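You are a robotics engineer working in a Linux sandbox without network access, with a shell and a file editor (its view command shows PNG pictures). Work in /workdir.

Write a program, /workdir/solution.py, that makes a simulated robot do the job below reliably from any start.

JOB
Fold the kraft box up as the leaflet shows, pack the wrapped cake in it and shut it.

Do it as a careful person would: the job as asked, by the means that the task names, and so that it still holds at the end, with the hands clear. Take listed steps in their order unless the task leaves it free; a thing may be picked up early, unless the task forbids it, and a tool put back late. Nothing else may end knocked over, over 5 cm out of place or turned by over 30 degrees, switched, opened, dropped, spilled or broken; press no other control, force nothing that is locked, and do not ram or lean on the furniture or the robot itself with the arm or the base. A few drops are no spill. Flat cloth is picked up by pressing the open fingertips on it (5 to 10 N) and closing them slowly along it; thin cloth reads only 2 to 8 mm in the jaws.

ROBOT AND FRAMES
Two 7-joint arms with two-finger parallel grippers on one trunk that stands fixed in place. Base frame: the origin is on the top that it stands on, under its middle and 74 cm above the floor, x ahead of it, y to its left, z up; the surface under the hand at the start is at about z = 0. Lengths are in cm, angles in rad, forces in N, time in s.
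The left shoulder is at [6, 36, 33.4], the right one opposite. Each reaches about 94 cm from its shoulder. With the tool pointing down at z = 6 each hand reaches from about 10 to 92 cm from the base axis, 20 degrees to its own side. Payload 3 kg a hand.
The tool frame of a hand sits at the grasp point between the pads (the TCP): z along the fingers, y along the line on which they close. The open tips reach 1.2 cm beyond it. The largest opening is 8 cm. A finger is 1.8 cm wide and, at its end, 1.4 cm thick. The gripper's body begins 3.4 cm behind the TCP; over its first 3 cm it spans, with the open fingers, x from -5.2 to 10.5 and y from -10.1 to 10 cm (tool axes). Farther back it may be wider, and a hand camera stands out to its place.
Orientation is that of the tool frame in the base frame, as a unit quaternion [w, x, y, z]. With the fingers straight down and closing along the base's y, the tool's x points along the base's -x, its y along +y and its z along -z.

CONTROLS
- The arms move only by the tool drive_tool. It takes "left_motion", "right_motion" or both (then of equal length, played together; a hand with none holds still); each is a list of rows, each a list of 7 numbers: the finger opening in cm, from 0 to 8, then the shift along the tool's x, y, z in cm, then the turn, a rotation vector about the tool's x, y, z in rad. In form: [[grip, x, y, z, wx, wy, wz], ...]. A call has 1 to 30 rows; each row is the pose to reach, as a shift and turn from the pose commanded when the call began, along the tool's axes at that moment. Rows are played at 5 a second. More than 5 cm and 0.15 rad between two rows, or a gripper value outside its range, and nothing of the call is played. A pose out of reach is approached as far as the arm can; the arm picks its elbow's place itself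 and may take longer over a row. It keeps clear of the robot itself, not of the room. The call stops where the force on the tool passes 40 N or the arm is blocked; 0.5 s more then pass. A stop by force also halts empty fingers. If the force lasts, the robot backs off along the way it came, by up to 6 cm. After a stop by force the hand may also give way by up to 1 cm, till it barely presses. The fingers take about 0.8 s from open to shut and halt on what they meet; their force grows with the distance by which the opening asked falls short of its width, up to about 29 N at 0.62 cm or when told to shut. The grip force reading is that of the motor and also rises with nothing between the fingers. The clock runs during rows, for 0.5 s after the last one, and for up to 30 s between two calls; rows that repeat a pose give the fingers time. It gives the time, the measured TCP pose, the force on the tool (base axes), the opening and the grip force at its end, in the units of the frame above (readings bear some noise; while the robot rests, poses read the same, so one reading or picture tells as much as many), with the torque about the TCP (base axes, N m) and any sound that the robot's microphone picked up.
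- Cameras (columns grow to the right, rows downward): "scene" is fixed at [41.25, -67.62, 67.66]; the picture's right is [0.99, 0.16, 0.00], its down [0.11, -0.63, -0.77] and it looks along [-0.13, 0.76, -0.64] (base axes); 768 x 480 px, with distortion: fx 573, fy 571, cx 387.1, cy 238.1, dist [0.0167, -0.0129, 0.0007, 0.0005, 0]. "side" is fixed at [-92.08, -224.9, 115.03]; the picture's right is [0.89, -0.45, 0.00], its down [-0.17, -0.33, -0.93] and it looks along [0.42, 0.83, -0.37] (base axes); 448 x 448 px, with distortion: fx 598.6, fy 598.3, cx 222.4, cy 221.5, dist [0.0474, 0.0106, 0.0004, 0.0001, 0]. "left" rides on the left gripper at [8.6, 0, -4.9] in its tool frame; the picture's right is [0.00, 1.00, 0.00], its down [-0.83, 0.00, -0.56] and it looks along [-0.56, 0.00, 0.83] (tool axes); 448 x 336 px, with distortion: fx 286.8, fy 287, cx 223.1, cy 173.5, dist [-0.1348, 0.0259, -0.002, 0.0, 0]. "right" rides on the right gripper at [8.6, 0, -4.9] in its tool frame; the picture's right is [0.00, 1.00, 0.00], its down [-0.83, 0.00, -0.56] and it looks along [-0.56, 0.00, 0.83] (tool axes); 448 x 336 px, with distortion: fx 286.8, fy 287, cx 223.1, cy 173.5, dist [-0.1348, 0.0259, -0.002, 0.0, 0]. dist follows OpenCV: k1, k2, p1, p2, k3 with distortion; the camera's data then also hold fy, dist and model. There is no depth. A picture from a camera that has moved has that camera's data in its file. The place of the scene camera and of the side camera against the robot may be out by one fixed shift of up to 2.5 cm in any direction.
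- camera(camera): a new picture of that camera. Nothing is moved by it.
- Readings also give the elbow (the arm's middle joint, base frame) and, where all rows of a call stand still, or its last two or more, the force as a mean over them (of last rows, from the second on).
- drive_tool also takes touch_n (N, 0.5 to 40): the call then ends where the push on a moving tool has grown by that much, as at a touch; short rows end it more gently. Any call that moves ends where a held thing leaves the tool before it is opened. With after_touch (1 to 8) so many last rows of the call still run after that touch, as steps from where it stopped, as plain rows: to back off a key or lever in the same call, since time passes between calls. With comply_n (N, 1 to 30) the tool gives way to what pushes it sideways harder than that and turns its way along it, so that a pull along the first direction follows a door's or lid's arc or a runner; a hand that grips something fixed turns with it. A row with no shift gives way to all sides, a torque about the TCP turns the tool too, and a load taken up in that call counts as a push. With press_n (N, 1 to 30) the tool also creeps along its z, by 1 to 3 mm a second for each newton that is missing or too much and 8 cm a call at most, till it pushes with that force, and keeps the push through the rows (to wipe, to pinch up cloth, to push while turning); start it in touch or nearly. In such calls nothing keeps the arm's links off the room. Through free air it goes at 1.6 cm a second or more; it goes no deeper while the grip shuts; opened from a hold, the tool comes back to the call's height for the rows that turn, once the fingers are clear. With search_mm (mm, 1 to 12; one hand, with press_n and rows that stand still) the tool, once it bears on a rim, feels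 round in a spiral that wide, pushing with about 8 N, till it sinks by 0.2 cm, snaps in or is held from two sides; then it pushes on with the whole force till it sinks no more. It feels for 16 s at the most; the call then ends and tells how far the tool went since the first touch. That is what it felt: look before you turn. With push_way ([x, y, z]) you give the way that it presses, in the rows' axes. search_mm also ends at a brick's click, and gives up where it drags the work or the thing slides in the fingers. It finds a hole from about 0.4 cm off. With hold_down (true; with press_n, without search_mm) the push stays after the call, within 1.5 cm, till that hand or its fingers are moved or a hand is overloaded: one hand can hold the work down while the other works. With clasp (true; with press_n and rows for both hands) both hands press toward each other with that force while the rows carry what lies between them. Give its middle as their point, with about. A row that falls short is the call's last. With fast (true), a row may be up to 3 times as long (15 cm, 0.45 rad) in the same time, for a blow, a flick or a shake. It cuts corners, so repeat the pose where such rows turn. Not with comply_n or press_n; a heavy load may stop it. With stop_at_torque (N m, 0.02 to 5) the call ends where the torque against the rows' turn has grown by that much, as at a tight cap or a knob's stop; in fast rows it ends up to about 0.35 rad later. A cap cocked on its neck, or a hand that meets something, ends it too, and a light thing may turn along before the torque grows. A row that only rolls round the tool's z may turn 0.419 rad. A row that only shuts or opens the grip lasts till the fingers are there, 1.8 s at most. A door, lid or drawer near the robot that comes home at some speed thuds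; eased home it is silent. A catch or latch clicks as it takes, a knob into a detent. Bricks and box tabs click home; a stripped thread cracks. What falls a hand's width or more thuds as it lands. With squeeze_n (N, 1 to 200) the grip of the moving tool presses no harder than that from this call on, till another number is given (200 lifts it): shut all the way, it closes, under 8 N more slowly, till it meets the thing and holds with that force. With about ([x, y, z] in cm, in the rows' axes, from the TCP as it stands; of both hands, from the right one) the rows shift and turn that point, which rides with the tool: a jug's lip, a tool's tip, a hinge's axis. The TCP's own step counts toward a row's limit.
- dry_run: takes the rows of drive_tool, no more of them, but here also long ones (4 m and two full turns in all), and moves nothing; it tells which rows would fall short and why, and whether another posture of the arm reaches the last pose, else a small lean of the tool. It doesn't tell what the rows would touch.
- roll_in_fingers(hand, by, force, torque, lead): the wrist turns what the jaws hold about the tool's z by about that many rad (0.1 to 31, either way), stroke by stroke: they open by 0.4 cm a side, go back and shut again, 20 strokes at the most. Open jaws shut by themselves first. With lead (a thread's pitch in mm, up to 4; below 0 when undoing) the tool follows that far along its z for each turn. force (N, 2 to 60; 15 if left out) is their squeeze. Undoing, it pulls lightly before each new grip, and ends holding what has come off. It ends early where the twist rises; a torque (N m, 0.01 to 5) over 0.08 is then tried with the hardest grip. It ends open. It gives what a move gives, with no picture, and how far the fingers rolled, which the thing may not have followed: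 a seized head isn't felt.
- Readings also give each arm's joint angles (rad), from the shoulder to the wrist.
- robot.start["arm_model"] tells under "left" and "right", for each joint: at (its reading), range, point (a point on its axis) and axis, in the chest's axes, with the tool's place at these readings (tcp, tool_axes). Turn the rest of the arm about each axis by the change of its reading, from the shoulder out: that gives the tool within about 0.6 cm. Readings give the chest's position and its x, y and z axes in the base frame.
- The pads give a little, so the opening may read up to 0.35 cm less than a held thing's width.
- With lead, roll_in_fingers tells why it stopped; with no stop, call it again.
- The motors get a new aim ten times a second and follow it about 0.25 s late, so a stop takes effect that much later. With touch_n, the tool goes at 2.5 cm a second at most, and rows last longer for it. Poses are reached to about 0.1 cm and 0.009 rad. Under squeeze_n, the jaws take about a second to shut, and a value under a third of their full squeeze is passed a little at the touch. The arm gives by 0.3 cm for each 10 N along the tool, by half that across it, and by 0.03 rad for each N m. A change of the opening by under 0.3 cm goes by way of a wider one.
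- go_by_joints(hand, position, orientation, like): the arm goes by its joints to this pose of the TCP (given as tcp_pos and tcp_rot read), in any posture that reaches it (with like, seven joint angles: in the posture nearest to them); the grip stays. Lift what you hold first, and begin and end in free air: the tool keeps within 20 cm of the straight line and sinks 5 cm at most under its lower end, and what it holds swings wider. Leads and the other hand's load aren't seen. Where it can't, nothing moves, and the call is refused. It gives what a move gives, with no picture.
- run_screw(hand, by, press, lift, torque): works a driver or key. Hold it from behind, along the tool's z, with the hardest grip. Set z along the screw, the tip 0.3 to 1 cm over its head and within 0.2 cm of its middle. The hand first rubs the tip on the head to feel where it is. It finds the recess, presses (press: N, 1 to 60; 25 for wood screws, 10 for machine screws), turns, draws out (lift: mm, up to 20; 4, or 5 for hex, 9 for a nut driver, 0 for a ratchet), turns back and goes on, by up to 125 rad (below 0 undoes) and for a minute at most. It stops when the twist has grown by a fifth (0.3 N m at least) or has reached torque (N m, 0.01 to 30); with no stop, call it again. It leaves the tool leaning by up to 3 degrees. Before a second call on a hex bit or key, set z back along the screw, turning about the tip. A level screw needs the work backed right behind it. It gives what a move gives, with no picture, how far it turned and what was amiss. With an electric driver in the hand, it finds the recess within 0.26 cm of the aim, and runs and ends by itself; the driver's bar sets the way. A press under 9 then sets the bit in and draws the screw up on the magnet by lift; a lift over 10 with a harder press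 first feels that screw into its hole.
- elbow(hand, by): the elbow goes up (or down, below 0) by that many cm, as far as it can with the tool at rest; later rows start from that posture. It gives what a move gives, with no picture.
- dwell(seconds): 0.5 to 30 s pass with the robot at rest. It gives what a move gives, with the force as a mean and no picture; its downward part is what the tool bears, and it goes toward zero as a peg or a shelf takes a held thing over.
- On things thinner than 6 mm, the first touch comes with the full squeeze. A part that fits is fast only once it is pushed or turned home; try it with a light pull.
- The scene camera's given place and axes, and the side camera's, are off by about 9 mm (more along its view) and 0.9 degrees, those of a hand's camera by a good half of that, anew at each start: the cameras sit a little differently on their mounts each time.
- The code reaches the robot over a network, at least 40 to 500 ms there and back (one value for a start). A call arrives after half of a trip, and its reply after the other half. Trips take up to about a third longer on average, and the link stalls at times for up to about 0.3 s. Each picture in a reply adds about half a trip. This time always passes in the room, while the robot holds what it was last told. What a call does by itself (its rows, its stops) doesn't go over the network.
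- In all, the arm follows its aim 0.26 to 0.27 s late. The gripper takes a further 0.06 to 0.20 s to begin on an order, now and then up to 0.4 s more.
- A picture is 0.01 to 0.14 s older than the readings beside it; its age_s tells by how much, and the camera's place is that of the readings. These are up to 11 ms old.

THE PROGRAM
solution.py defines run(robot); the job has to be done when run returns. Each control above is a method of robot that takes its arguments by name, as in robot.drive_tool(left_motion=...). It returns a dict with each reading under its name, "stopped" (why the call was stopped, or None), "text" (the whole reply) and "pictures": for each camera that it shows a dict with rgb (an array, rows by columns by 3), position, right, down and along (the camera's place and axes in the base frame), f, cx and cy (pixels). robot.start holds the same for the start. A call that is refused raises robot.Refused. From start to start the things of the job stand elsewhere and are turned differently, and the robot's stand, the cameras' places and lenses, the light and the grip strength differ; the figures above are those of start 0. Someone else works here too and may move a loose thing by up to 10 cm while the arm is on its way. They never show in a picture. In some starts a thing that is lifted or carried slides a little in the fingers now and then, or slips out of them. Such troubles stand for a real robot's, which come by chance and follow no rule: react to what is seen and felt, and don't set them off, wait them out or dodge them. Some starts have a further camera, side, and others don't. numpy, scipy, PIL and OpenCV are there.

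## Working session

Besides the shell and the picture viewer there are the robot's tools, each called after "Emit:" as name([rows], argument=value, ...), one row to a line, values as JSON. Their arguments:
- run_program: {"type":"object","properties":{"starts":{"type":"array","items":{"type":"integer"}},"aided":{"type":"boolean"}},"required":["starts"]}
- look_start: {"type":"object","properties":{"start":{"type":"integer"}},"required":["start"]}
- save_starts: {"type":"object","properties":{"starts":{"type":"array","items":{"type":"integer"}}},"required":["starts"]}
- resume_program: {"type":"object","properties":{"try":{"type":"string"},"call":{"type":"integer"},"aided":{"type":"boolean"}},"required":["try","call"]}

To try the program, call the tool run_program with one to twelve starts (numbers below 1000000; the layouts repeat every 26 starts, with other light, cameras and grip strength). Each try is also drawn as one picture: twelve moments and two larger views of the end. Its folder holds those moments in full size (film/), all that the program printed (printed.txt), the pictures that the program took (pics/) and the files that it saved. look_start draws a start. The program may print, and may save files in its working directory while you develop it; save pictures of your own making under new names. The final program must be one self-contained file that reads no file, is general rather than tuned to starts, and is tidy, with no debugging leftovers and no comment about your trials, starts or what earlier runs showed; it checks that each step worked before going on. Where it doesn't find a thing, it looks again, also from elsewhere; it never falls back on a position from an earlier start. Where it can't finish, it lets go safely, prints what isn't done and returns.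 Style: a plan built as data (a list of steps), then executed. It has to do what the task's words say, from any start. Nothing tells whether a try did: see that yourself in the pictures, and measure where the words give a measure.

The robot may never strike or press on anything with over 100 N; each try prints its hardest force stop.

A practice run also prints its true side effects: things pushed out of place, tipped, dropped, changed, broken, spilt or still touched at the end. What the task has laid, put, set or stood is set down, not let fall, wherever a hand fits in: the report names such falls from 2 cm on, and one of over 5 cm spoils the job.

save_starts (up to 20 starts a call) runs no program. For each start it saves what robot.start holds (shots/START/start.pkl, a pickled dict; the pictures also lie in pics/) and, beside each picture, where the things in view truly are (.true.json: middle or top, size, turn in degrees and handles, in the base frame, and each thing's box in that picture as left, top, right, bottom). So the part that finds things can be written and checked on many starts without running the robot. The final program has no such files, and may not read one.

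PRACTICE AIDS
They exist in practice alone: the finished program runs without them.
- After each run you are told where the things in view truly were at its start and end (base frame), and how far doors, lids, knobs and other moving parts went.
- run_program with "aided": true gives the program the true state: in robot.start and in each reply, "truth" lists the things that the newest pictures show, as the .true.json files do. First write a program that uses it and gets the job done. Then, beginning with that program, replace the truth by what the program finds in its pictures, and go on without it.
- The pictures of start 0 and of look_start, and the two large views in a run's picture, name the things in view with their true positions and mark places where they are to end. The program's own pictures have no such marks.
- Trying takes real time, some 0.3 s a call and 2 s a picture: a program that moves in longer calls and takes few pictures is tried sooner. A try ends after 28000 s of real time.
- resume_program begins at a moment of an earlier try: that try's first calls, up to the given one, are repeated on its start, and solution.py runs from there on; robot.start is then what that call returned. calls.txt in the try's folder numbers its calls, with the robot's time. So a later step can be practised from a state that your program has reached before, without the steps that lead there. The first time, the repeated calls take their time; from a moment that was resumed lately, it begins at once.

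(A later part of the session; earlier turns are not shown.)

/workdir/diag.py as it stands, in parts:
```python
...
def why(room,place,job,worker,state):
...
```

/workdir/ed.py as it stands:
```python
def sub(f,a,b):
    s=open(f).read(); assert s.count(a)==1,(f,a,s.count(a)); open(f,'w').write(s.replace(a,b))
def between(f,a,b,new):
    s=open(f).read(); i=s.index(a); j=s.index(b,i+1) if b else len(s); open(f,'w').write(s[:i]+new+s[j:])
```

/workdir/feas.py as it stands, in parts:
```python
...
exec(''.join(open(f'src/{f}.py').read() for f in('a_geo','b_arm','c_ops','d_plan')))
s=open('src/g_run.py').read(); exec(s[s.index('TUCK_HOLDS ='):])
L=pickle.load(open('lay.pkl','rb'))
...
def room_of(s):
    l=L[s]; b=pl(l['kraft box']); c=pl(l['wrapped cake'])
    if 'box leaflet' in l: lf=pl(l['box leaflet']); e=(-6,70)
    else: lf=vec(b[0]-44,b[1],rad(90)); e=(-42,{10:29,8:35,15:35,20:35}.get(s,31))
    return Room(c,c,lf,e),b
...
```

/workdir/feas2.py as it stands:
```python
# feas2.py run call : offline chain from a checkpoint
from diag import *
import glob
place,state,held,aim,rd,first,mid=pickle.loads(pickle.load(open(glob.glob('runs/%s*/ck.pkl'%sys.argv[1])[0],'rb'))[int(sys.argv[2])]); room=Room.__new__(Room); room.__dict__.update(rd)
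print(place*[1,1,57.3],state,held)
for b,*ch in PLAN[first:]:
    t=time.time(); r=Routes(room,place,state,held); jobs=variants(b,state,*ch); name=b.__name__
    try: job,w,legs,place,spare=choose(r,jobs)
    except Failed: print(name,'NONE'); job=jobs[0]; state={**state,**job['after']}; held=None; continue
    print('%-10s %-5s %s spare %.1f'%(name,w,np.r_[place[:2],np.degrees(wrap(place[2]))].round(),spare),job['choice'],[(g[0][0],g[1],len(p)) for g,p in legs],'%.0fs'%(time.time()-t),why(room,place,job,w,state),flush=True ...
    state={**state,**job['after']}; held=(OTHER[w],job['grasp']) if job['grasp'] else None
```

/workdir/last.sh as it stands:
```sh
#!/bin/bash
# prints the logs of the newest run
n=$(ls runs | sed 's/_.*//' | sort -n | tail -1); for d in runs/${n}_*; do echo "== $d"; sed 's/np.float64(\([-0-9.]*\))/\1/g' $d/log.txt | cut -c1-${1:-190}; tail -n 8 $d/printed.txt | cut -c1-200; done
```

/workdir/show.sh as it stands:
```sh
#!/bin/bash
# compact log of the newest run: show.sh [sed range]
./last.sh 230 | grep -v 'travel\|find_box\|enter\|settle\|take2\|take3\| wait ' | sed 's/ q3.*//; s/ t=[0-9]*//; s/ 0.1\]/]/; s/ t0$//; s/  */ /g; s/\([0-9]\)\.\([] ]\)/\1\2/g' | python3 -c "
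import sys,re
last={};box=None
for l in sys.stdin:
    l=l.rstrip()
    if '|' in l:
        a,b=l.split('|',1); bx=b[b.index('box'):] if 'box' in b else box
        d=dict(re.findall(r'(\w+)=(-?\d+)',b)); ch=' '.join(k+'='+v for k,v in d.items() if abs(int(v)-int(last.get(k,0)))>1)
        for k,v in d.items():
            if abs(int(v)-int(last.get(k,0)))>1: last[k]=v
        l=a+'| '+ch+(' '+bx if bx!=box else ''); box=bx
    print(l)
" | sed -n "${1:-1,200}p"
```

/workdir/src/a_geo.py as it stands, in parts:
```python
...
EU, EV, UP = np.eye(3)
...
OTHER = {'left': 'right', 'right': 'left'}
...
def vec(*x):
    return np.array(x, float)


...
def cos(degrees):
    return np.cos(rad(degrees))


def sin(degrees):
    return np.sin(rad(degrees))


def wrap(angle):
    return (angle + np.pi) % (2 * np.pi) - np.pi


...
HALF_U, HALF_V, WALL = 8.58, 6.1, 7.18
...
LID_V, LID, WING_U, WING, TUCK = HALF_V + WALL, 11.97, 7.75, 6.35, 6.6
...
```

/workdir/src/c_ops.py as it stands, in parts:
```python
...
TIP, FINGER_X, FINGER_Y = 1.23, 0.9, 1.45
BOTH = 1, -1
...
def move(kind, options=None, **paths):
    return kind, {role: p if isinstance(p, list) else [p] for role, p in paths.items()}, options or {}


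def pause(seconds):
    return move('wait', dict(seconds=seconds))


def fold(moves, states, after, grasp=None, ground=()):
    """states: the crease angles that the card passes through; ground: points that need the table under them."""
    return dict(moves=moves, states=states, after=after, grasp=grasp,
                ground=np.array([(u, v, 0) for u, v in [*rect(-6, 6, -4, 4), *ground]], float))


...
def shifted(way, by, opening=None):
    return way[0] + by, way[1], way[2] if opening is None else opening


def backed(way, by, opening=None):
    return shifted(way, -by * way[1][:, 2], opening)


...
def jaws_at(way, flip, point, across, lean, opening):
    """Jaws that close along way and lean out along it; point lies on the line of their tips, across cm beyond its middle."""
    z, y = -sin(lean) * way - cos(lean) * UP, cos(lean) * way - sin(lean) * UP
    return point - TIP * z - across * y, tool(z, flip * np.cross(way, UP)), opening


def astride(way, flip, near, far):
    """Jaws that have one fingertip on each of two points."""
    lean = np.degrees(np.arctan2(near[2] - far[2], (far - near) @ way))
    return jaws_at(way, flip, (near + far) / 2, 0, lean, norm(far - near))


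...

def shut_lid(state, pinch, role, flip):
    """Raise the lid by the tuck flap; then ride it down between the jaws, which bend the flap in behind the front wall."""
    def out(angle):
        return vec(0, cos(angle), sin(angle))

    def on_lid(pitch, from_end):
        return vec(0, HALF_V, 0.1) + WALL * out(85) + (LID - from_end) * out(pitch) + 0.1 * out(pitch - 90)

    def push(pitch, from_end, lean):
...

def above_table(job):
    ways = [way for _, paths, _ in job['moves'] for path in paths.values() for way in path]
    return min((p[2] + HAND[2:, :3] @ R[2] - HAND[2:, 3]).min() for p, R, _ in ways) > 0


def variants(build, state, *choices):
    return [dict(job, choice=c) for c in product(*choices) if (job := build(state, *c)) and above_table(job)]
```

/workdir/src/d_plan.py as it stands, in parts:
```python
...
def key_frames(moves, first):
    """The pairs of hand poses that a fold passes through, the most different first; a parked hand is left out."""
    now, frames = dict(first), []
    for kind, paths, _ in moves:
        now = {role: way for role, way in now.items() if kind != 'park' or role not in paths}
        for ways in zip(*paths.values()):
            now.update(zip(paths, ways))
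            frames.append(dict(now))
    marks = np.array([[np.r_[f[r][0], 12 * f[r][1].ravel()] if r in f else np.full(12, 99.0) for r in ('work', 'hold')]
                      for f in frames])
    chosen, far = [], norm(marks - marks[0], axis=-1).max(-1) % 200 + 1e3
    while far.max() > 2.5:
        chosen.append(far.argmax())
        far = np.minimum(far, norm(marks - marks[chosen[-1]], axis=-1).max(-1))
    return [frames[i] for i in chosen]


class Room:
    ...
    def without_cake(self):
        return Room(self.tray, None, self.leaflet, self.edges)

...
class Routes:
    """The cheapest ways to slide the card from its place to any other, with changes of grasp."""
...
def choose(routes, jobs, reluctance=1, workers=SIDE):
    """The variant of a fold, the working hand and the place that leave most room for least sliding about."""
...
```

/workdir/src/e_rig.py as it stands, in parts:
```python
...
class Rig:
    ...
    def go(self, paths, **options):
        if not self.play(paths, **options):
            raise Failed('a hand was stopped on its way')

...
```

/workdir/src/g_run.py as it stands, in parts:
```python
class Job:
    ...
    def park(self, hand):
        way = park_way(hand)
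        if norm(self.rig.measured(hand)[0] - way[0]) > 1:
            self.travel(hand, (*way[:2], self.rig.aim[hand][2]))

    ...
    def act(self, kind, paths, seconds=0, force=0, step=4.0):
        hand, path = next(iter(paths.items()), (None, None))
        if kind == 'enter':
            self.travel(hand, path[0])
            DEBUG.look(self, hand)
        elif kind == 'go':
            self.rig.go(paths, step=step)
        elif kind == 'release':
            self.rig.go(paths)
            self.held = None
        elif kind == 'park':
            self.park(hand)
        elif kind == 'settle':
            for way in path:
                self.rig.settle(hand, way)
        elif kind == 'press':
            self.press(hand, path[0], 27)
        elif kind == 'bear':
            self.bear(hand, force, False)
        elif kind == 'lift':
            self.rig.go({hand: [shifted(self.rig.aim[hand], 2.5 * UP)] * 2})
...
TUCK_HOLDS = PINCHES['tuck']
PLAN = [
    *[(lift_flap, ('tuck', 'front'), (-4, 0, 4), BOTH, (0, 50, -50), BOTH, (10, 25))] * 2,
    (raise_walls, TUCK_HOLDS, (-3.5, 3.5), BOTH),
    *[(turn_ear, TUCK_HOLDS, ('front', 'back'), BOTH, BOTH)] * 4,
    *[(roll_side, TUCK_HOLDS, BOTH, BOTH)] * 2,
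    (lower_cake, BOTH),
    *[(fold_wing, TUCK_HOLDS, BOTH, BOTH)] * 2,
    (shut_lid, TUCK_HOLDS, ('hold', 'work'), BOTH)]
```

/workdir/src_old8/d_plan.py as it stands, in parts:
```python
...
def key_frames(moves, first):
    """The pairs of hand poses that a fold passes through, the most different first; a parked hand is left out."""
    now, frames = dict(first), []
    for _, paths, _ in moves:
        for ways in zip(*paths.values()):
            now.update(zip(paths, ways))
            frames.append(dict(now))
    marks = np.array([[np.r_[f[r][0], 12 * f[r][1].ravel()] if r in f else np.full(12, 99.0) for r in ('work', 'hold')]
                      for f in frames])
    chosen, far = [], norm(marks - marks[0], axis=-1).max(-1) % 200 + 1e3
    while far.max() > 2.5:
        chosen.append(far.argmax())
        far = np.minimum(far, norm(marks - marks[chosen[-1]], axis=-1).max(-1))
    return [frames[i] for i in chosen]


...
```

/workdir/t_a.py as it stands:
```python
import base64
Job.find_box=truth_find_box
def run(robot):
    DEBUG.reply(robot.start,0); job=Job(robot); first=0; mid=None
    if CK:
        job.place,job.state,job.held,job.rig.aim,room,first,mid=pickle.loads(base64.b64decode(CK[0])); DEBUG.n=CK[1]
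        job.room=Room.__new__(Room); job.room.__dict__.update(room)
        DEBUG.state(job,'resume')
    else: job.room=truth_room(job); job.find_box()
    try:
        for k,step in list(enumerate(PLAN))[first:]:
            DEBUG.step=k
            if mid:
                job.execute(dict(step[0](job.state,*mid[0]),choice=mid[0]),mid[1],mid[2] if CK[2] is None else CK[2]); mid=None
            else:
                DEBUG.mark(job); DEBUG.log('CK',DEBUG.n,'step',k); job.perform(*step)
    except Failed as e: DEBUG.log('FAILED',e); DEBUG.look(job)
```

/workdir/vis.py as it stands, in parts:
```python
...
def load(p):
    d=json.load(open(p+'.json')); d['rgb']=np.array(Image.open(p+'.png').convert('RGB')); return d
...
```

View /workdir/pics/m1.png

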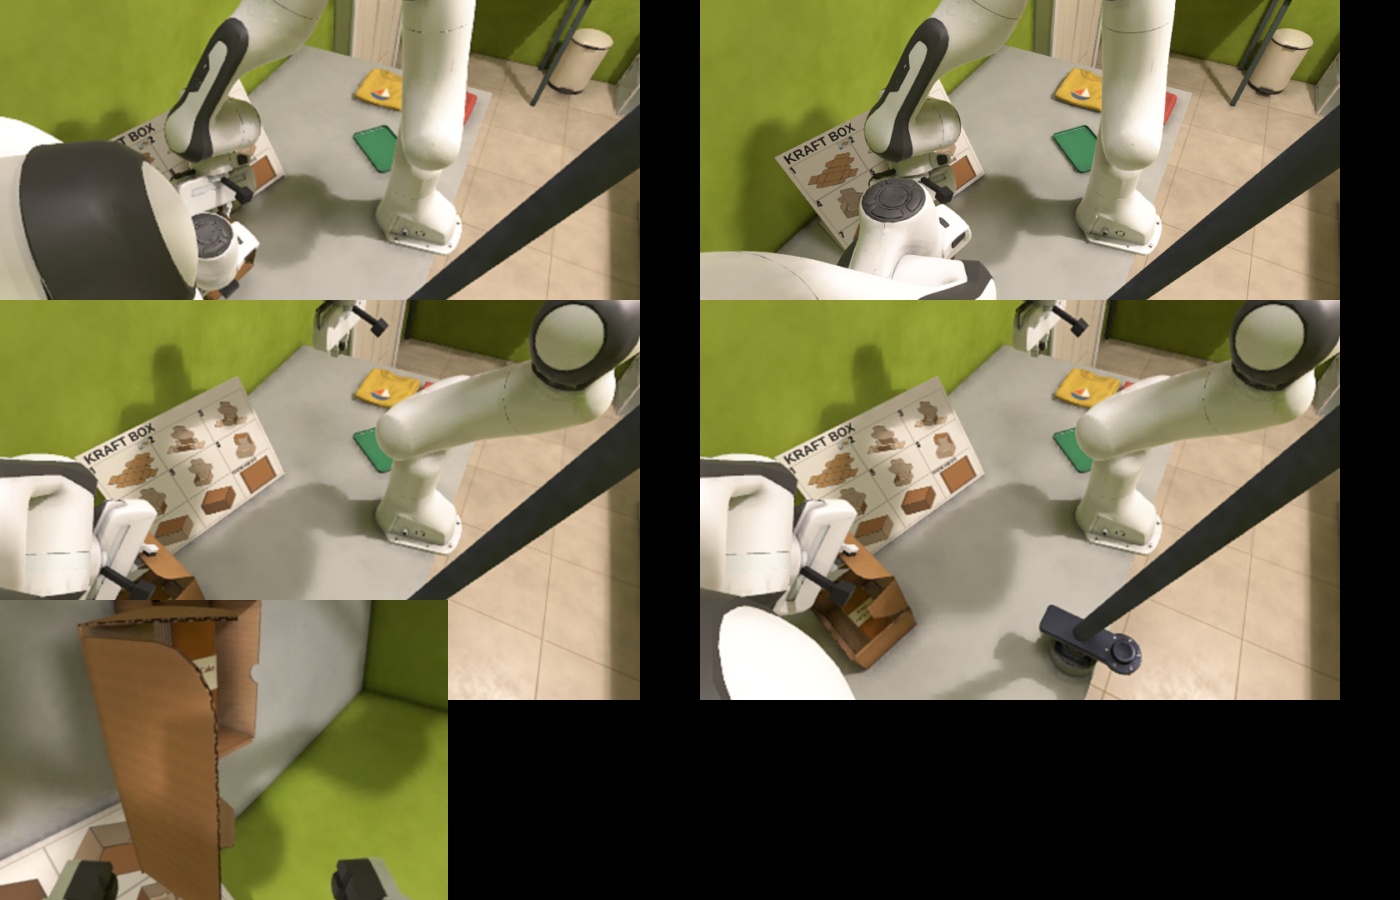

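```bash
cd /workdir && python3 - <<'EOF'
from ed import *
between('src/c_ops.py','def shut_lid','def above_table','''def shut_lid(state, flip):
    """Swing the lid up by its tuck flap; then ride it down between the jaws, which bend the flap in behind the front wall."""
    def out(angle):
        return vec(0, cos(angle), sin(angle))

    def on_lid(pitch, from_end):
        return vec(0, HALF_V, 0.1) + WALL * out(85) + (LID - from_end) * out(pitch) + 0.1 * out(pitch - 90)

    def on_tuck(pitch, bend, r, off=0.0):
        return on_lid(pitch, 0) - 0.1 * out(pitch - 90) + r * out(pitch + bend) + (0.1 + off) * out(pitch + bend - 90)

    def shove(pitch, bend, r, lean):
        off = FINGER_Y / 2 * abs(sin(pitch + bend + lean))
        return jaws_at(EV, flip, on_tuck(pitch, bend, r, off), -4 - FINGER_Y / 2, lean, 8)

    def ride(pitch, bend, from_end, r):
        return astride(EV, flip, on_tuck(pitch, bend, r), on_lid(pitch, from_end))

    def push(pitch, from_end, lean):
        return jaws_at(EV, flip, on_lid(pitch, from_end), 4, lean, 8)

    def slowly(*ways):
        return [move('go', dict(step=0.7), work=w) for w in ways]

    swing = [shove(p, 57 + p / 10, np.interp(p, [0, 70, 106], [3.8, 4.3, 5.6]), max(25, 40 - p / 3)) for p in range(2, 107, 13)]
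    behind = shifted(swing[0], 2.5 * EV)
    moves = [
        move('enter', work=backed(behind, 7)),
        move('go', work=behind),
        *slowly(*swing),
        *slowly(*(ride(*k) for k in ((114, 70, 3.4, 5.2), (120, 82, 4.2, 5.3), (125, 96, 4.6, 5.3), (129, 109, 4.8, 5.3)))),
        pause(3),
        *slowly(*(ride(pitch, 109, 4.8, 5.3) for pitch in (135, 141, 146))),
        *slowly(ride(153, 107, 5.5, 4.1)),
        *slowly(*(push(*k) for k in ((158, 6, -6), (165, 5.5, 0), (172, 4, 0)))),
        move('touch', dict(force=6), work=push(184, 3, 0)),
        pause(8),
        move('go', work=shifted(push(180, 3, 0), 9 * UP))]
    after = {'lid': 95, 'tuck': 85}
    return fold(moves, [state, {**state, 'lid': 5}, {**state, **after}], after)


''')
sub('src/d_plan.py','''    for kind, paths, _ in moves:
        now = {role: way for role, way in now.items() if kind != 'park' or role not in paths}
''','''    for _, paths, _ in moves:
''')
sub('src/g_run.py','''        elif kind == 'release':
            self.rig.go(paths)
            self.held = None
        elif kind == 'park':
            self.park(hand)
''','')
sub('src/g_run.py',"(shut_lid, TUCK_HOLDS, ('hold', 'work'), BOTH)]","(shut_lid, BOTH)]")
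EOF
OMP_NUM_THREADS=1 python3 feas2.py 059 318; python3 mk2.py t_a.py 059 318
```

```text
[ 41.8         13.9        166.01222779] {'tuck': 56, 'front': 86, 'back': 84, 'lid': -81, ('front ear', 1): 90, ('front ear', -1): 90, ('back ear', -1): 90, ('wing', -1): 91, ('back ear', 1): 90, ('outer', 1): 90, ('top', 1): 80, ('inner', 1): 100, ('outer', -1): 90, ('top', -1): 88, ('inner', -1): 91, 'cake': 1, ('wing', 1): 93} ('right', ('tuck', -1, 25, -1))
shut_lid   right [ 42.  14. 166.] spare 1.4 (1,) [('r', ('tuck', -1, 25, -1), 1)] 5s {'work swing': 1.4}
(12, None)
```

Emit:
resume_program(try="059_start13", call=318, aided=true)

```text
start 13: the program ran to its end; ended at 754 s after 33 calls; force stops 0; side effects: none; picture: runs/060_start13/film.png
truly, at the start (base frame, cm): kraft box middle [13.1, -14.9, 0.1], turned -96.0 degrees; wrapped cake middle [20.2, -59.1, 2.7], turned -130.0 degrees; kraft box inside top [13.5, -14.9, 0.2], turned -96.0 degrees; box leaflet middle [57.1, -17.8, 13.3], turned -106.0 degrees; kraft box tuck flap middle [41.5, -17.7, 0.1], turned to -0.0 degrees (shut 90.0, open 0.0); kraft box left lid wing middle [33.4, -6.4, 0.1], turned to 0.0 degrees (shut 90.0, open 0.0); kraft box lid middle [32.3, -16.8, 0.1], turned to -0.0 degrees (shut 90.0, open 0.0); red t-shirt middle [9.0, -89.3, 1.1]; kraft box right lid wing middle [31.3, -27.2, 0.1], turned to 0.0 degrees (shut 90.0, open 0.0); kraft box left back ear middle [23.7, -4.8, 0.1], turned to 0.0 degrees (shut 90.0, open 0.0); kraft box back wall middle [22.7, -15.8, 0.1], turned to -0.0 degrees (shut 90.0, open 0.0); cake tray middle [20.2, -59.1, 0.6], turned -130.0 degrees; yellow t-shirt middle [30.0, -89.3, 1.1]; kraft box right back ear middle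 [21.4, -26.8, 0.1], turned to 0.0 degrees (shut 90.0, open 0.0)
truly, at the end (base frame, cm): kraft box middle [42.1, 13.7, 0.1], turned 166.0 degrees; wrapped cake middle [41.6, 13.6, 2.5], turned 76.0 degrees; kraft box lid middle [42.0, 13.3, 7.1], turned to 93.8 degrees (shut 90.0, open 0.0); kraft box front wall middle [43.6, 19.8, 3.6], turned to 86.1 degrees (shut 90.0, open 0.0); kraft box tuck flap middle [43.5, 19.2, 3.6], turned to 85.6 degrees (shut 90.0, open 0.0); kraft box right wall top middle [34.0, 15.7, 7.3], turned to 79.5 degrees (shut 90.0, open 0.0); kraft box left wall top middle [50.2, 11.6, 7.3], turned to 88.0 degrees (shut 90.0, open 0.0); kraft box right front ear middle [34.9, 19.2, 3.7], turned to 89.5 degrees (shut 90.0, open 0.0); kraft box right lid wing middle [34.5, 15.2, 4.3], turned to 90.9 degrees (shut 90.0, open 0.0); kraft box left front ear middle [51.1, 15.1, 3.7], turned to 89.5 degrees (shut 90.0, open 0.0); kraft box left lid wing middle [49.5, 11.4, 4.3], turned to 91.1 degrees (shut 90.0, open 0.0); kraft box right inner wall middle [34.2, 15.6, 3.8], turned to 99.8 degrees (shut 90.0, open 0.0); kraft box right outer wall middle [33.7, 15.8, 3.7], turned to 89.7 degrees (shut 90.0, open 0.0); kraft box left inner wall middle [49.9, 11.7, 3.8], turned to 91.4 degrees (shut 90.0, open 0.0); kraft box left outer wall middle [50.4, 11.5, 3.7], turned to 89.6 degrees (shut 90.0, open 0.0); kraft box back wall middle [40.6, 7.6, 3.7], turned to 88.2 degrees (shut 90.0, open 0.0)
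truly, parts that move: kraft box tuck flap turns from 90 (shut) to 0 (open) degrees: -0 at the start, -0 to 108.5 on the way, 85.6 at the end; kraft box left lid wing turns from 90 (shut) to 0 (open) degrees: 0 at the start, -18.4 to 158.6 on the way, 91.1 at the end; kraft box lid turns from 90 (shut) to 0 (open) degrees: -0 at the start, -82.1 to 93.8 on the way, 93.8 at the end; kraft box right lid wing turns from 90 (shut) to 0 (open) degrees: 0 at the start, -16.5 to 158 on the way, 90.9 at the end; kraft box left back ear turns from 90 (shut) to 0 (open) degrees: 0 at the start, 0 to 89.5 on the way, 89.5 at the end; kraft box back wall turns from 90 (shut) to 0 (open) degrees: -0 at the start, -0 to 88.2 on the way, 88.2 at the end; kraft box right back ear turns from 90 (shut) to 0 (open) degrees: 0 at the start, 0 to 89.5 on the way, 89.5 at the end; kraft box right wall top turns from 90 (shut) to 0 (open) degrees: 79.6 at the start, 79.5 to 79.6 on the way, 79.5 at the end
```

```bash
cd /workdir && ./show.sh
```

```text
== runs/060_start13
318 resume r [-4.3 20.7 12.5] F [-1 1 1] g=0.14 | F=86 lfe=90 li=91 lw=91 lo=90 lt=88 L=-82 rw=91 T=65 box [42.2, 13.8,] 165.0
CK 318 step 12
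== shut_lid right (1,) spare 1.4 [(('right', ('tuck', -1, 25, -1)), array([ 42., 14., 166]))]
318 slid r [-4.3 20.7 12.5] F [-1 1 1] g=0.14 | 
326 go r [-0.1 28.2 8.5] F [-0 -0 -0] g=7.99 | B=84 rbe=90 ri=100 ro=90 rt=80 T=56 box [42.1, 13.8,] 165.0
327 go r [-0 25.8 8.4] F [-1 0 0] g=7.99 | T=60
328 go r [-0.1 24.7 12.1] F [-0 1 1] g=7.98 | L=-69
329 go r [-0.1 22.8 15.4] F [ 0 -0 -0] g=7.99 | L=-56 T=62 box [42.1, 13.8,] 166.0
330 go r [-0.1 20.3 18.1] F [-0 1 0] g=7.98 | L=-45 T=65
331 go r [-0.1 17.1 20 ] F [1 1 0] g=7.98 | L=-32 T=68
332 go r [-0.1 13.7 20.8] F [-0 0 1] g=7.99 | L=-20 T=71
333 go r [-0.1 9.9 20.9] F [-0 1 -0] g=7.99 | L=-6
334 go r [-0 6.1 20.2] F [ 1 0 -0] g=7.99 | L=8 T=68
335 go r [-0 2.6 18.8] F [ 0 -0 1] g=7.99 | L=23
336 go r [-0 0.4 17.6] F [1 1 1] g=7.21 | L=31
337 go r [-0.1 -0.3 16 ] F [-2 0 0] g=7.34 | L=37 T=80
338 go r [-0 -0.8 14.7] F [-0 -0 1] g=6.83 | L=43 T=94
339 go r [-0.1 -0.9 13.7] F [ 1 -0 1] g=6.05 | L=47 T=108 box [42.2, 13.8,] 166.0
341 go r [-0.1 -1.5 12.7] F [ 0 -1 1] g=6.03 | L=52 box [42.1, 13.8,] 166.0
342 go r [-0.1 -2.1 11.9] F [-0 0 1] g=6.03 | L=58
343 go r [-0.1 -2.4 11.1] F [-1 -2 0] g=6.05 | L=63
344 go r [-0.1 -2.2 10.5] F [ 0 -1 0] g=5.94 | L=71 T=104 box [42.1, 13.7,] 166.0
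345 go r [-0 -2.9 10.4] F [-1 -0 2] g=8.00 | L=74 T=95
346 go r [-0 -3.5 10.1] F [-0 -0 1] g=8.00 | L=81 T=93
347 go r [-0.1 -5.1 9.5] F [-0 -0 1] g=8.00 | B=86 L=87 T=90 box [42.2, 13.9,] 166.0
348 touch r [-0 -6.1 8.3] F [ 0 -0 0] g=8.00 | B=88 L=94 T=86 box [42.1, 13.7,] 166.0
350 go r [-0 -6.2 17.5] F [ 0 -0 -1] g=8.00 | 
 ALL B=88 F=86 lfe=90 li=91 lw=91 lo=90 lt=88 L=94 rbe=90 rfe=90 ri=100 rw=91 ro=90 rt=80 T=86
```

```bash
cd /workdir && cp -r src src_old9 && cat > chain.py <<'EOF'
from diag import *
N=int(sys.argv[1])
for s in map(int,sys.argv[2:]):
    room,place=room_of(s); state={}; held=None; print('==',s,place[:2],np.degrees(place[2]).round()); T=time.process_time(); takes=0
    for b,*ch in PLAN[:N]:
        r=Routes(room,place,state,held); jobs=variants(b,state,*ch); name=b.__name__
        try: job,w,legs,place,spare=choose(r,jobs)
        except Failed: print(name,'NONE',np.isfinite(r.cost[0]).sum()); job=jobs[0]; state={**state,**job['after']}; held=None; continue
        takes+=sum(g!=held for g,p in legs)
        print('%-10s %-5s %s spare %.1f'%(name,w,np.r_[place[:2],np.degrees(wrap(place[2]))].round(),spare),job['choice'],[(g[0][0]+str(g[1][0])[0],len(p)) for g,p in legs],why(room,place,job,w,state) if spare<1.3 else '',flush=True)
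        state={**state,**job['after']}; held=(OTHER[w],job['grasp']) if job['grasp'] else None
        if b is lower_cake: room=room.without_cake()
    print('takes',takes,'cpu %.0f'%(time.process_time()-T))
EOF
(OMP_NUM_THREADS=1 nohup python3 chain.py 13 $(seq 0 25) > chain_all.txt 2>&1 &) ; ls shots | tr '\n' ' '; python3 -c "
from PIL import Image
import glob
S=Image.new('RGB',(1536,1440))
for s in range(24):
    im=Image.open(glob.glob(f'shots/{s}/pics/*scene.png')[0]).resize((384,240)); S.paste(im,(384*(s%4),240*(s//4)))
S.save('pics/m1.png')"
```

```text
0 1 10 11 113 12 13 14 15 16 17 18 19 2 20 21 22 23 24 25 3 35 4 5 6 61 7 8 87 9 
```

View /workdir/pics/m1.png

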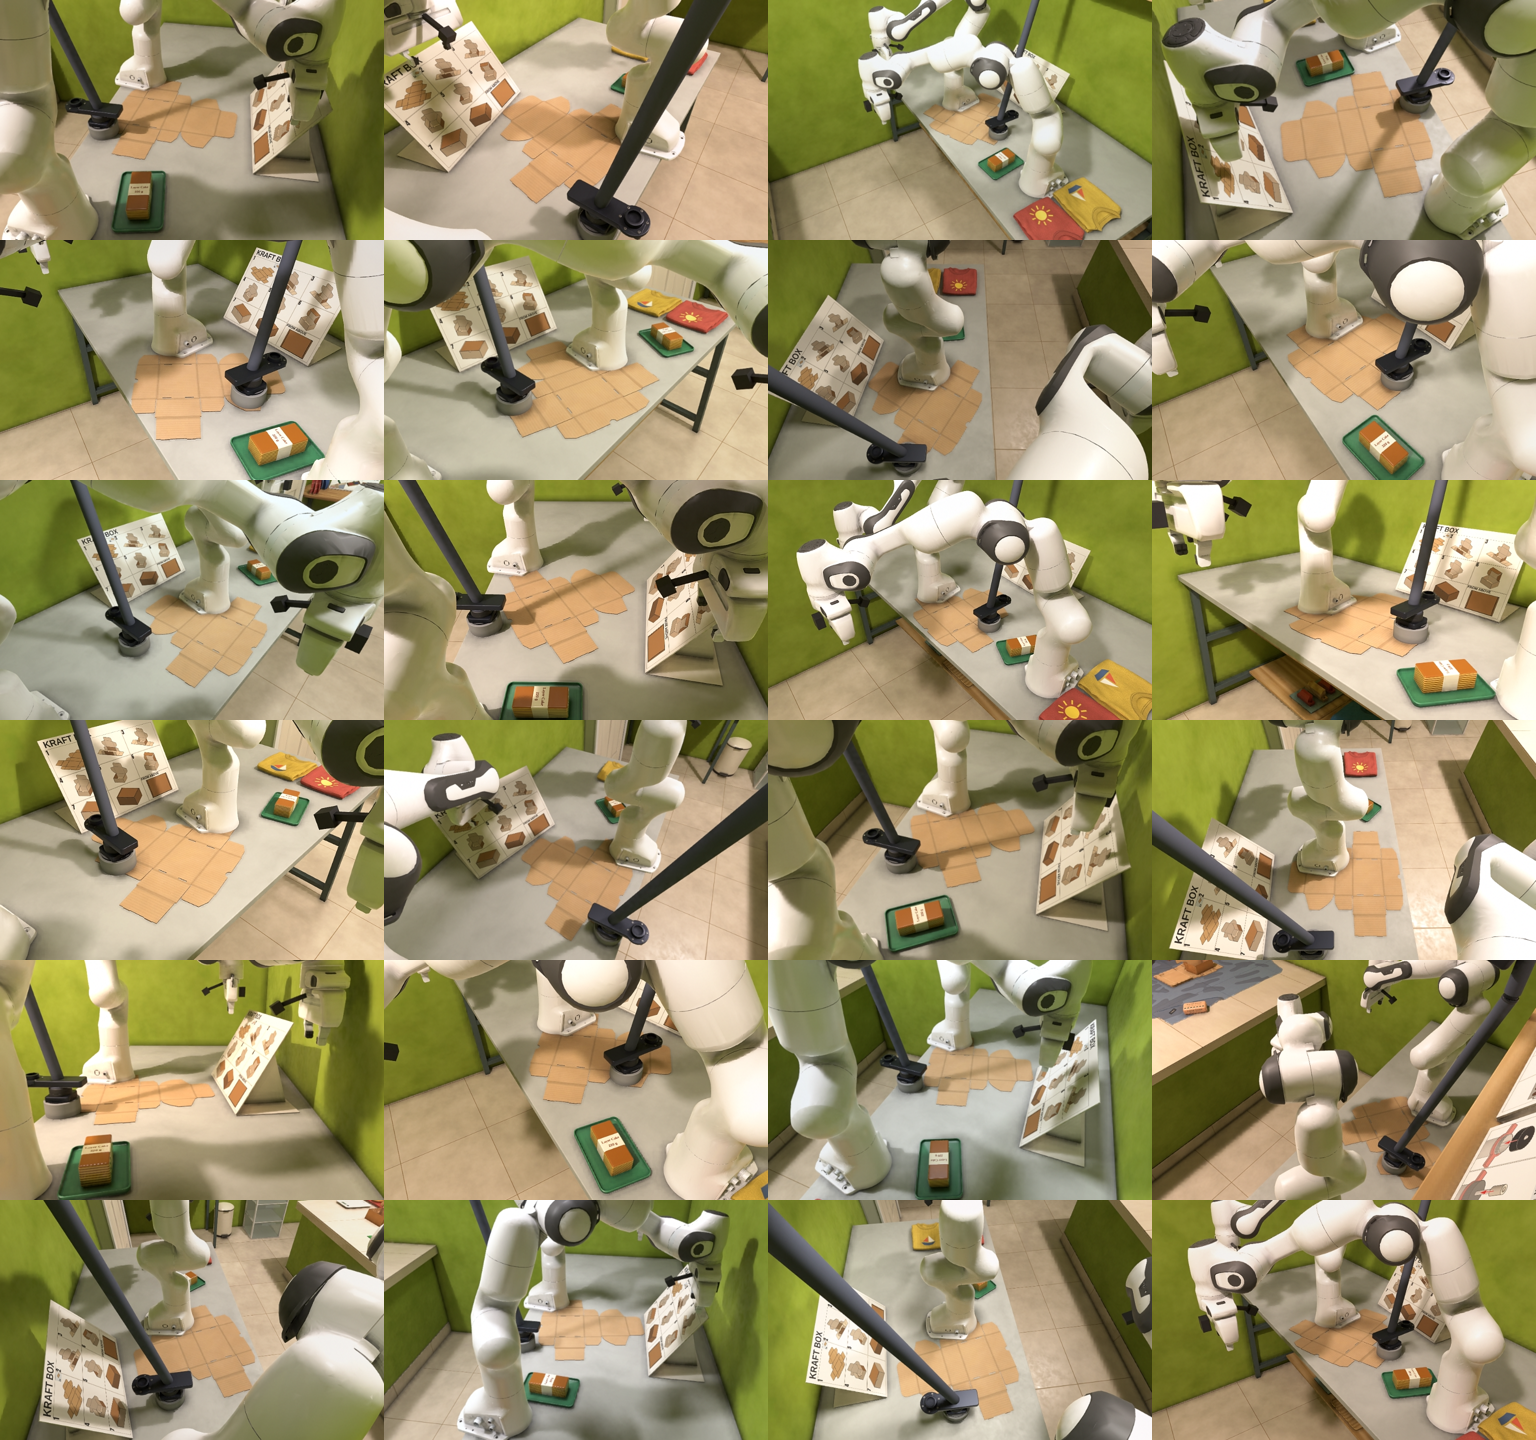

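```bash
cd /workdir && cat chain_all.txt | cut -c1-210 | head -60; python3 - <<'EOF'
import json
t=json.load(open('/workdir/shots/13/pics/000_scene.true.json'))
for x in t['things']:
    if x['name'] in('kraft box','box leaflet','wrapped cake','kraft box lid','cake tray'): print(x)
EOF
```

```text
== 0 [13.4 13. ] -93.0
lift_flap  right [  1.  13. -93.] spare 2.0 ('tuck', 4, 1, 50, -1, 25) [('r0', 10)] 
lift_flap  right [ 25.  23. -33.] spare 1.8 ('front', 0, 1, -50, 1, 25) [('lt', 23)] 
raise_walls right [ 23.  17. -33.] spare 2.3 ((1, 25, -1), -3.5, -1) [('lt', 6)] 
turn_ear   right [ 25.  13. -33.] spare 2.2 ((1, 25, -1), 'front', -1, -1) [('lt', 4)] 
turn_ear   right [ 23.  13. -63.] spare 2.1 ((1, 25, -1), 'front', 1, 1) [('lt', 7)] 
turn_ear   right [ 25.   5. -23.] spare 2.2 ((1, 25, -1), 'back', -1, 1) [('lt', 11)] 
turn_ear   right [ 25.   5. -53.] spare 3.3 ((-1, 25, 1), 'back', 1, 1) [('lt', 7), ('lt', 1)] 
roll_side  right [ 29.   7. -53.] spare 2.1 ((-1, 25, 1), 1, 1) [('lt', 4)] 
roll_side  right [ 33.   1. -23.] spare 2.1 ((0, 0, -1), -1, 1) [('lt', 3), ('lt', 8)] 
lower_cake left  [ 31.   1. -23.] spare 3.4 (1,) [('lt', 3)] 
fold_wing  right [ 31.  -3. -13.] spare 1.6 ((1, 25, -1), -1, -1) [('rf', 5), ('lt', 1)] 
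fold_wing  right [31. -3. 47.] spare 1.6 ((-1, 25, -1), 1, -1) [('lt', 1), ('rf', 13), ('lt', 1)] 
shut_lid   left  [ 31.  -3. -13.] spare 3.8 (-1,) [('lt', 1), ('rf', 13)] 
takes 10 cpu 46
== 1 [ 18.3 -20.4] -99.0
lift_flap  right [  2. -16. -99.] spare 1.9 ('tuck', -4, 1, 0, 1, 10) [('l0', 12)] 
lift_flap  left  [  24.  -22. -169.] spare 1.6 ('front', -4, 1, 50, 1, 25) [('rt', 22)] 
raise_walls left  [  22.  -14. -149.] spare 2.4 ((-1, 25, -1), -3.5, 1) [('rt', 8)] 
turn_ear   left  [  22.  -14. -119.] spare 2.7 ((-1, 25, -1), 'front', -1, 1) [('rt', 7)] 
turn_ear   left  [  22.   -6. -119.] spare 2.1 ((-1, 25, -1), 'back', 1, -1) [('rt', 7)] 
turn_ear   left  [  24.  -10. -129.] spare 1.2 ((-1, 25, -1), 'front', 1, -1) [('rt', 5)] {'work body19': 1.2, 'work body22': 1.5, 'work body11': 1.6, 'card/things': 1.8}
turn_ear   left  [  22.  -10. -129.] spare 2.2 ((1, 25, 1), 'back', -1, 1) [('rt', 3), ('rt', 1)] 
roll_side  left  [ 20. -20. -99.] spare 1.9 ((1, 25, 1), -1, -1) [('rt', 10)] 
roll_side  right [ 22.  -6. -39.] spare 2.8 ((0, 0, -1), 1, 1) [('rt', 3), ('lt', 17)] 
lower_cake left  [ 22.  -6. -39.] spare 5.4 (1,) [('lt', 1)] 
fold_wing  right [ 18.  -8. -39.] spare 1.6 ((-1, 25, 1), 1, -1) [('lf', 4), ('lt', 1)] 
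fold_wing  right [ 30.  -6. -19.] spare 1.3 ((1, 25, -1), -1, -1) [('lt', 1), ('lf', 10), ('lt', 1)] 
shut_lid   left  [ 30.  -6. -19.] spare 3.3 (-1,) [('lt', 1)] 
takes 9 cpu 52
== 2 [ 11.3 -17.8] 115.0
lift_flap  right [ 19. -14. 115.] spare 1.6 ('front', 0, 1, -50, 1, 10) [('l0', 7)] 
lift_flap  right [  17.  -22. -155.] spare 0.8 ('tuck', -4, 1, 0, 1, 25) [('lf', 19)] {'hold body3': 0.8, 'work q4': 1.2, 'table': 1.8}
raise_walls left  [  21.  -14. -145.] spare 2.1 ((-1, 25, -1), -3.5, 1) [('rt', 8)] 
turn_ear   left  [  21.  -14. -125.] spare 2.5 ((-1, 25, -1), 'front', -1, 1) [('rt', 5)] 
turn_ear   left  [  21.   -4. -125.] spare 2.2 ((-1, 25, -1), 'back', 1, -1) [('rt', 8)] 
turn_ear   left  [  23.   -8. -115.] spare 1.3 ((-1, 25, -1), 'front', 1, -1) [('rt', 5)] 
turn_ear   left  [  21.   -8. -115.] spare 2.7 ((1, 25, 1), 'back', -1, 1) [('rt', 3), ('rt', 1)] 
roll_side  left  [ 23. -20. -95.] spare 2.2 ((1, 25, 1), -1, -1) [('rt', 10)] 
roll_side  right [ 21.  -4. -45.] spare 2.6 ((0, 0, -1), 1, 1) [('rt', 3), ('lt', 15)] 
lower_cake left  [ 21.  -4. -45.] spare 2.6 (1,) [('lt', 1)] 
fold_wing  right [ 19.  -6. -45.] spare 1.6 ((-1, 25, 1), 1, -1) [('lf', 3), ('lt', 1)] 
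fold_wing  left  [  21.  -24. -135.] spare 1.6 ((1, 25, 1), -1, -1) [('lt', 1), ('lf', 22), ('rt', 1)] 
shut_lid   right [  21.   -6. -135.] spare 2.6 (1,) [('rt', 1), ('rf', 14)] 
takes 10 cpu 31
== 3 [13.9  5.8] -97.0
lift_flap  right [  4.   8. -97.] spare 2.3 ('tuck', 4, 1, 50, -1, 25) [('r0', 8)] 
lift_flap  right [ 26.  22. -37.] spare 1.6 ('front', 0, 1, -50, 1, 25) [('lt', 23)] 
raise_walls right [ 24.  16. -27.] spare 2.4 ((1, 25, -1), -3.5, 1) [('lt', 6)] 
turn_ear   right [ 24.  10. -17.] spare 2.2 ((1, 25, -1), 'front', 1, -1) [('lt', 6)] 
turn_ear   right [ 26.   6. -27.] spare 2.1 ((1, 25, -1), 'back', -1, 1) [('lt', 5)] 
turn_ear   right [ 26.  12. -37.] spare 2.1 ((1, 25, -1), 'front', -1, -1) [('lt', 6)] 
turn_ear   right [ 24.  10. -47.] spare 2.3 ((-1, 25, 1), 'back', 1, 1) [('lt', 4), ('lt', 1)] 
roll_side  right [ 26.  10. -47.] spare 2.4 ((0, 0, -1), 1, 1) [('lt', 3), ('lt', 1)] 
roll_side  right [ 32.   4. -17.] spare 1.6 ((0, 0, -1), -1, 1) [('lt', 9)] 
lower_cake left  [ 32.   4. -17.] spare 2.4 (1,) [('lt', 1)] 
fold_wing  right [32. -0. -7.] spare 1.6 ((1, 25, -1), -1, -1) [('rf', 5), ('lt', 1)] 
fold_wing  right [32. -2. 53.] spare 1.6 ((-1, 25, -1), 1, -1) [('lt', 1), ('rf', 13), ('lt', 1)] 
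shut_lid   left  [ 32.  -2. -17.] spare 5.2 (-1,) [('lt', 1), ('rf', 15)] 
takes 10 cpu 44
{'name': 'kraft box', 'centre': [13.1, -14.9, 0.1], 'size': [17.1, 12.2, 0.2], 'yaw': -96.0, 'tilt': 0, 'foot_top_z': [0.0, 0.2], 'box': [366, 279, 462, 370]}
{'name': 'wrapped cake', 'centre': [20.2, -59.1, 2.7], 'size': [5.6, 12.5, 4.6], 'yaw': -130.0, 'tilt': 0, 'foot_top_z': [0.4, 5.0], 'box': [440, 153, 482, 195]}
{'name': 'box leaflet', 'centre': [57.1, -17.8, 13.3], 'size': [42.0, 19.3, 26.5], 'yaw': -106.0, 'tilt': 0, 'foot_top_z': [0.0, 26.5], 'box': [92, 91, 342, 319]}
{'name': 'kraft box lid', 'centre': [32.3, -16.8, 0.1], 'moves': 'turns', 'axis': [-0.1, -0.99, 0.0], 'pivot': [26.3, -16.2, 0.1], 'now': -0.0, 'shut_open': [90.0, 0.0], 'box': [292, 245, 380, 320]}
{'name': 'cake tray', 'centre': [20.2, -59.1, 0.6], 'size': [13.0, 19.0, 1.2], 'yaw': -130.0, 'tilt': 0, 'foot_top_z': [0.0, 1.2], 'box': [424, 155, 484, 208]}
```

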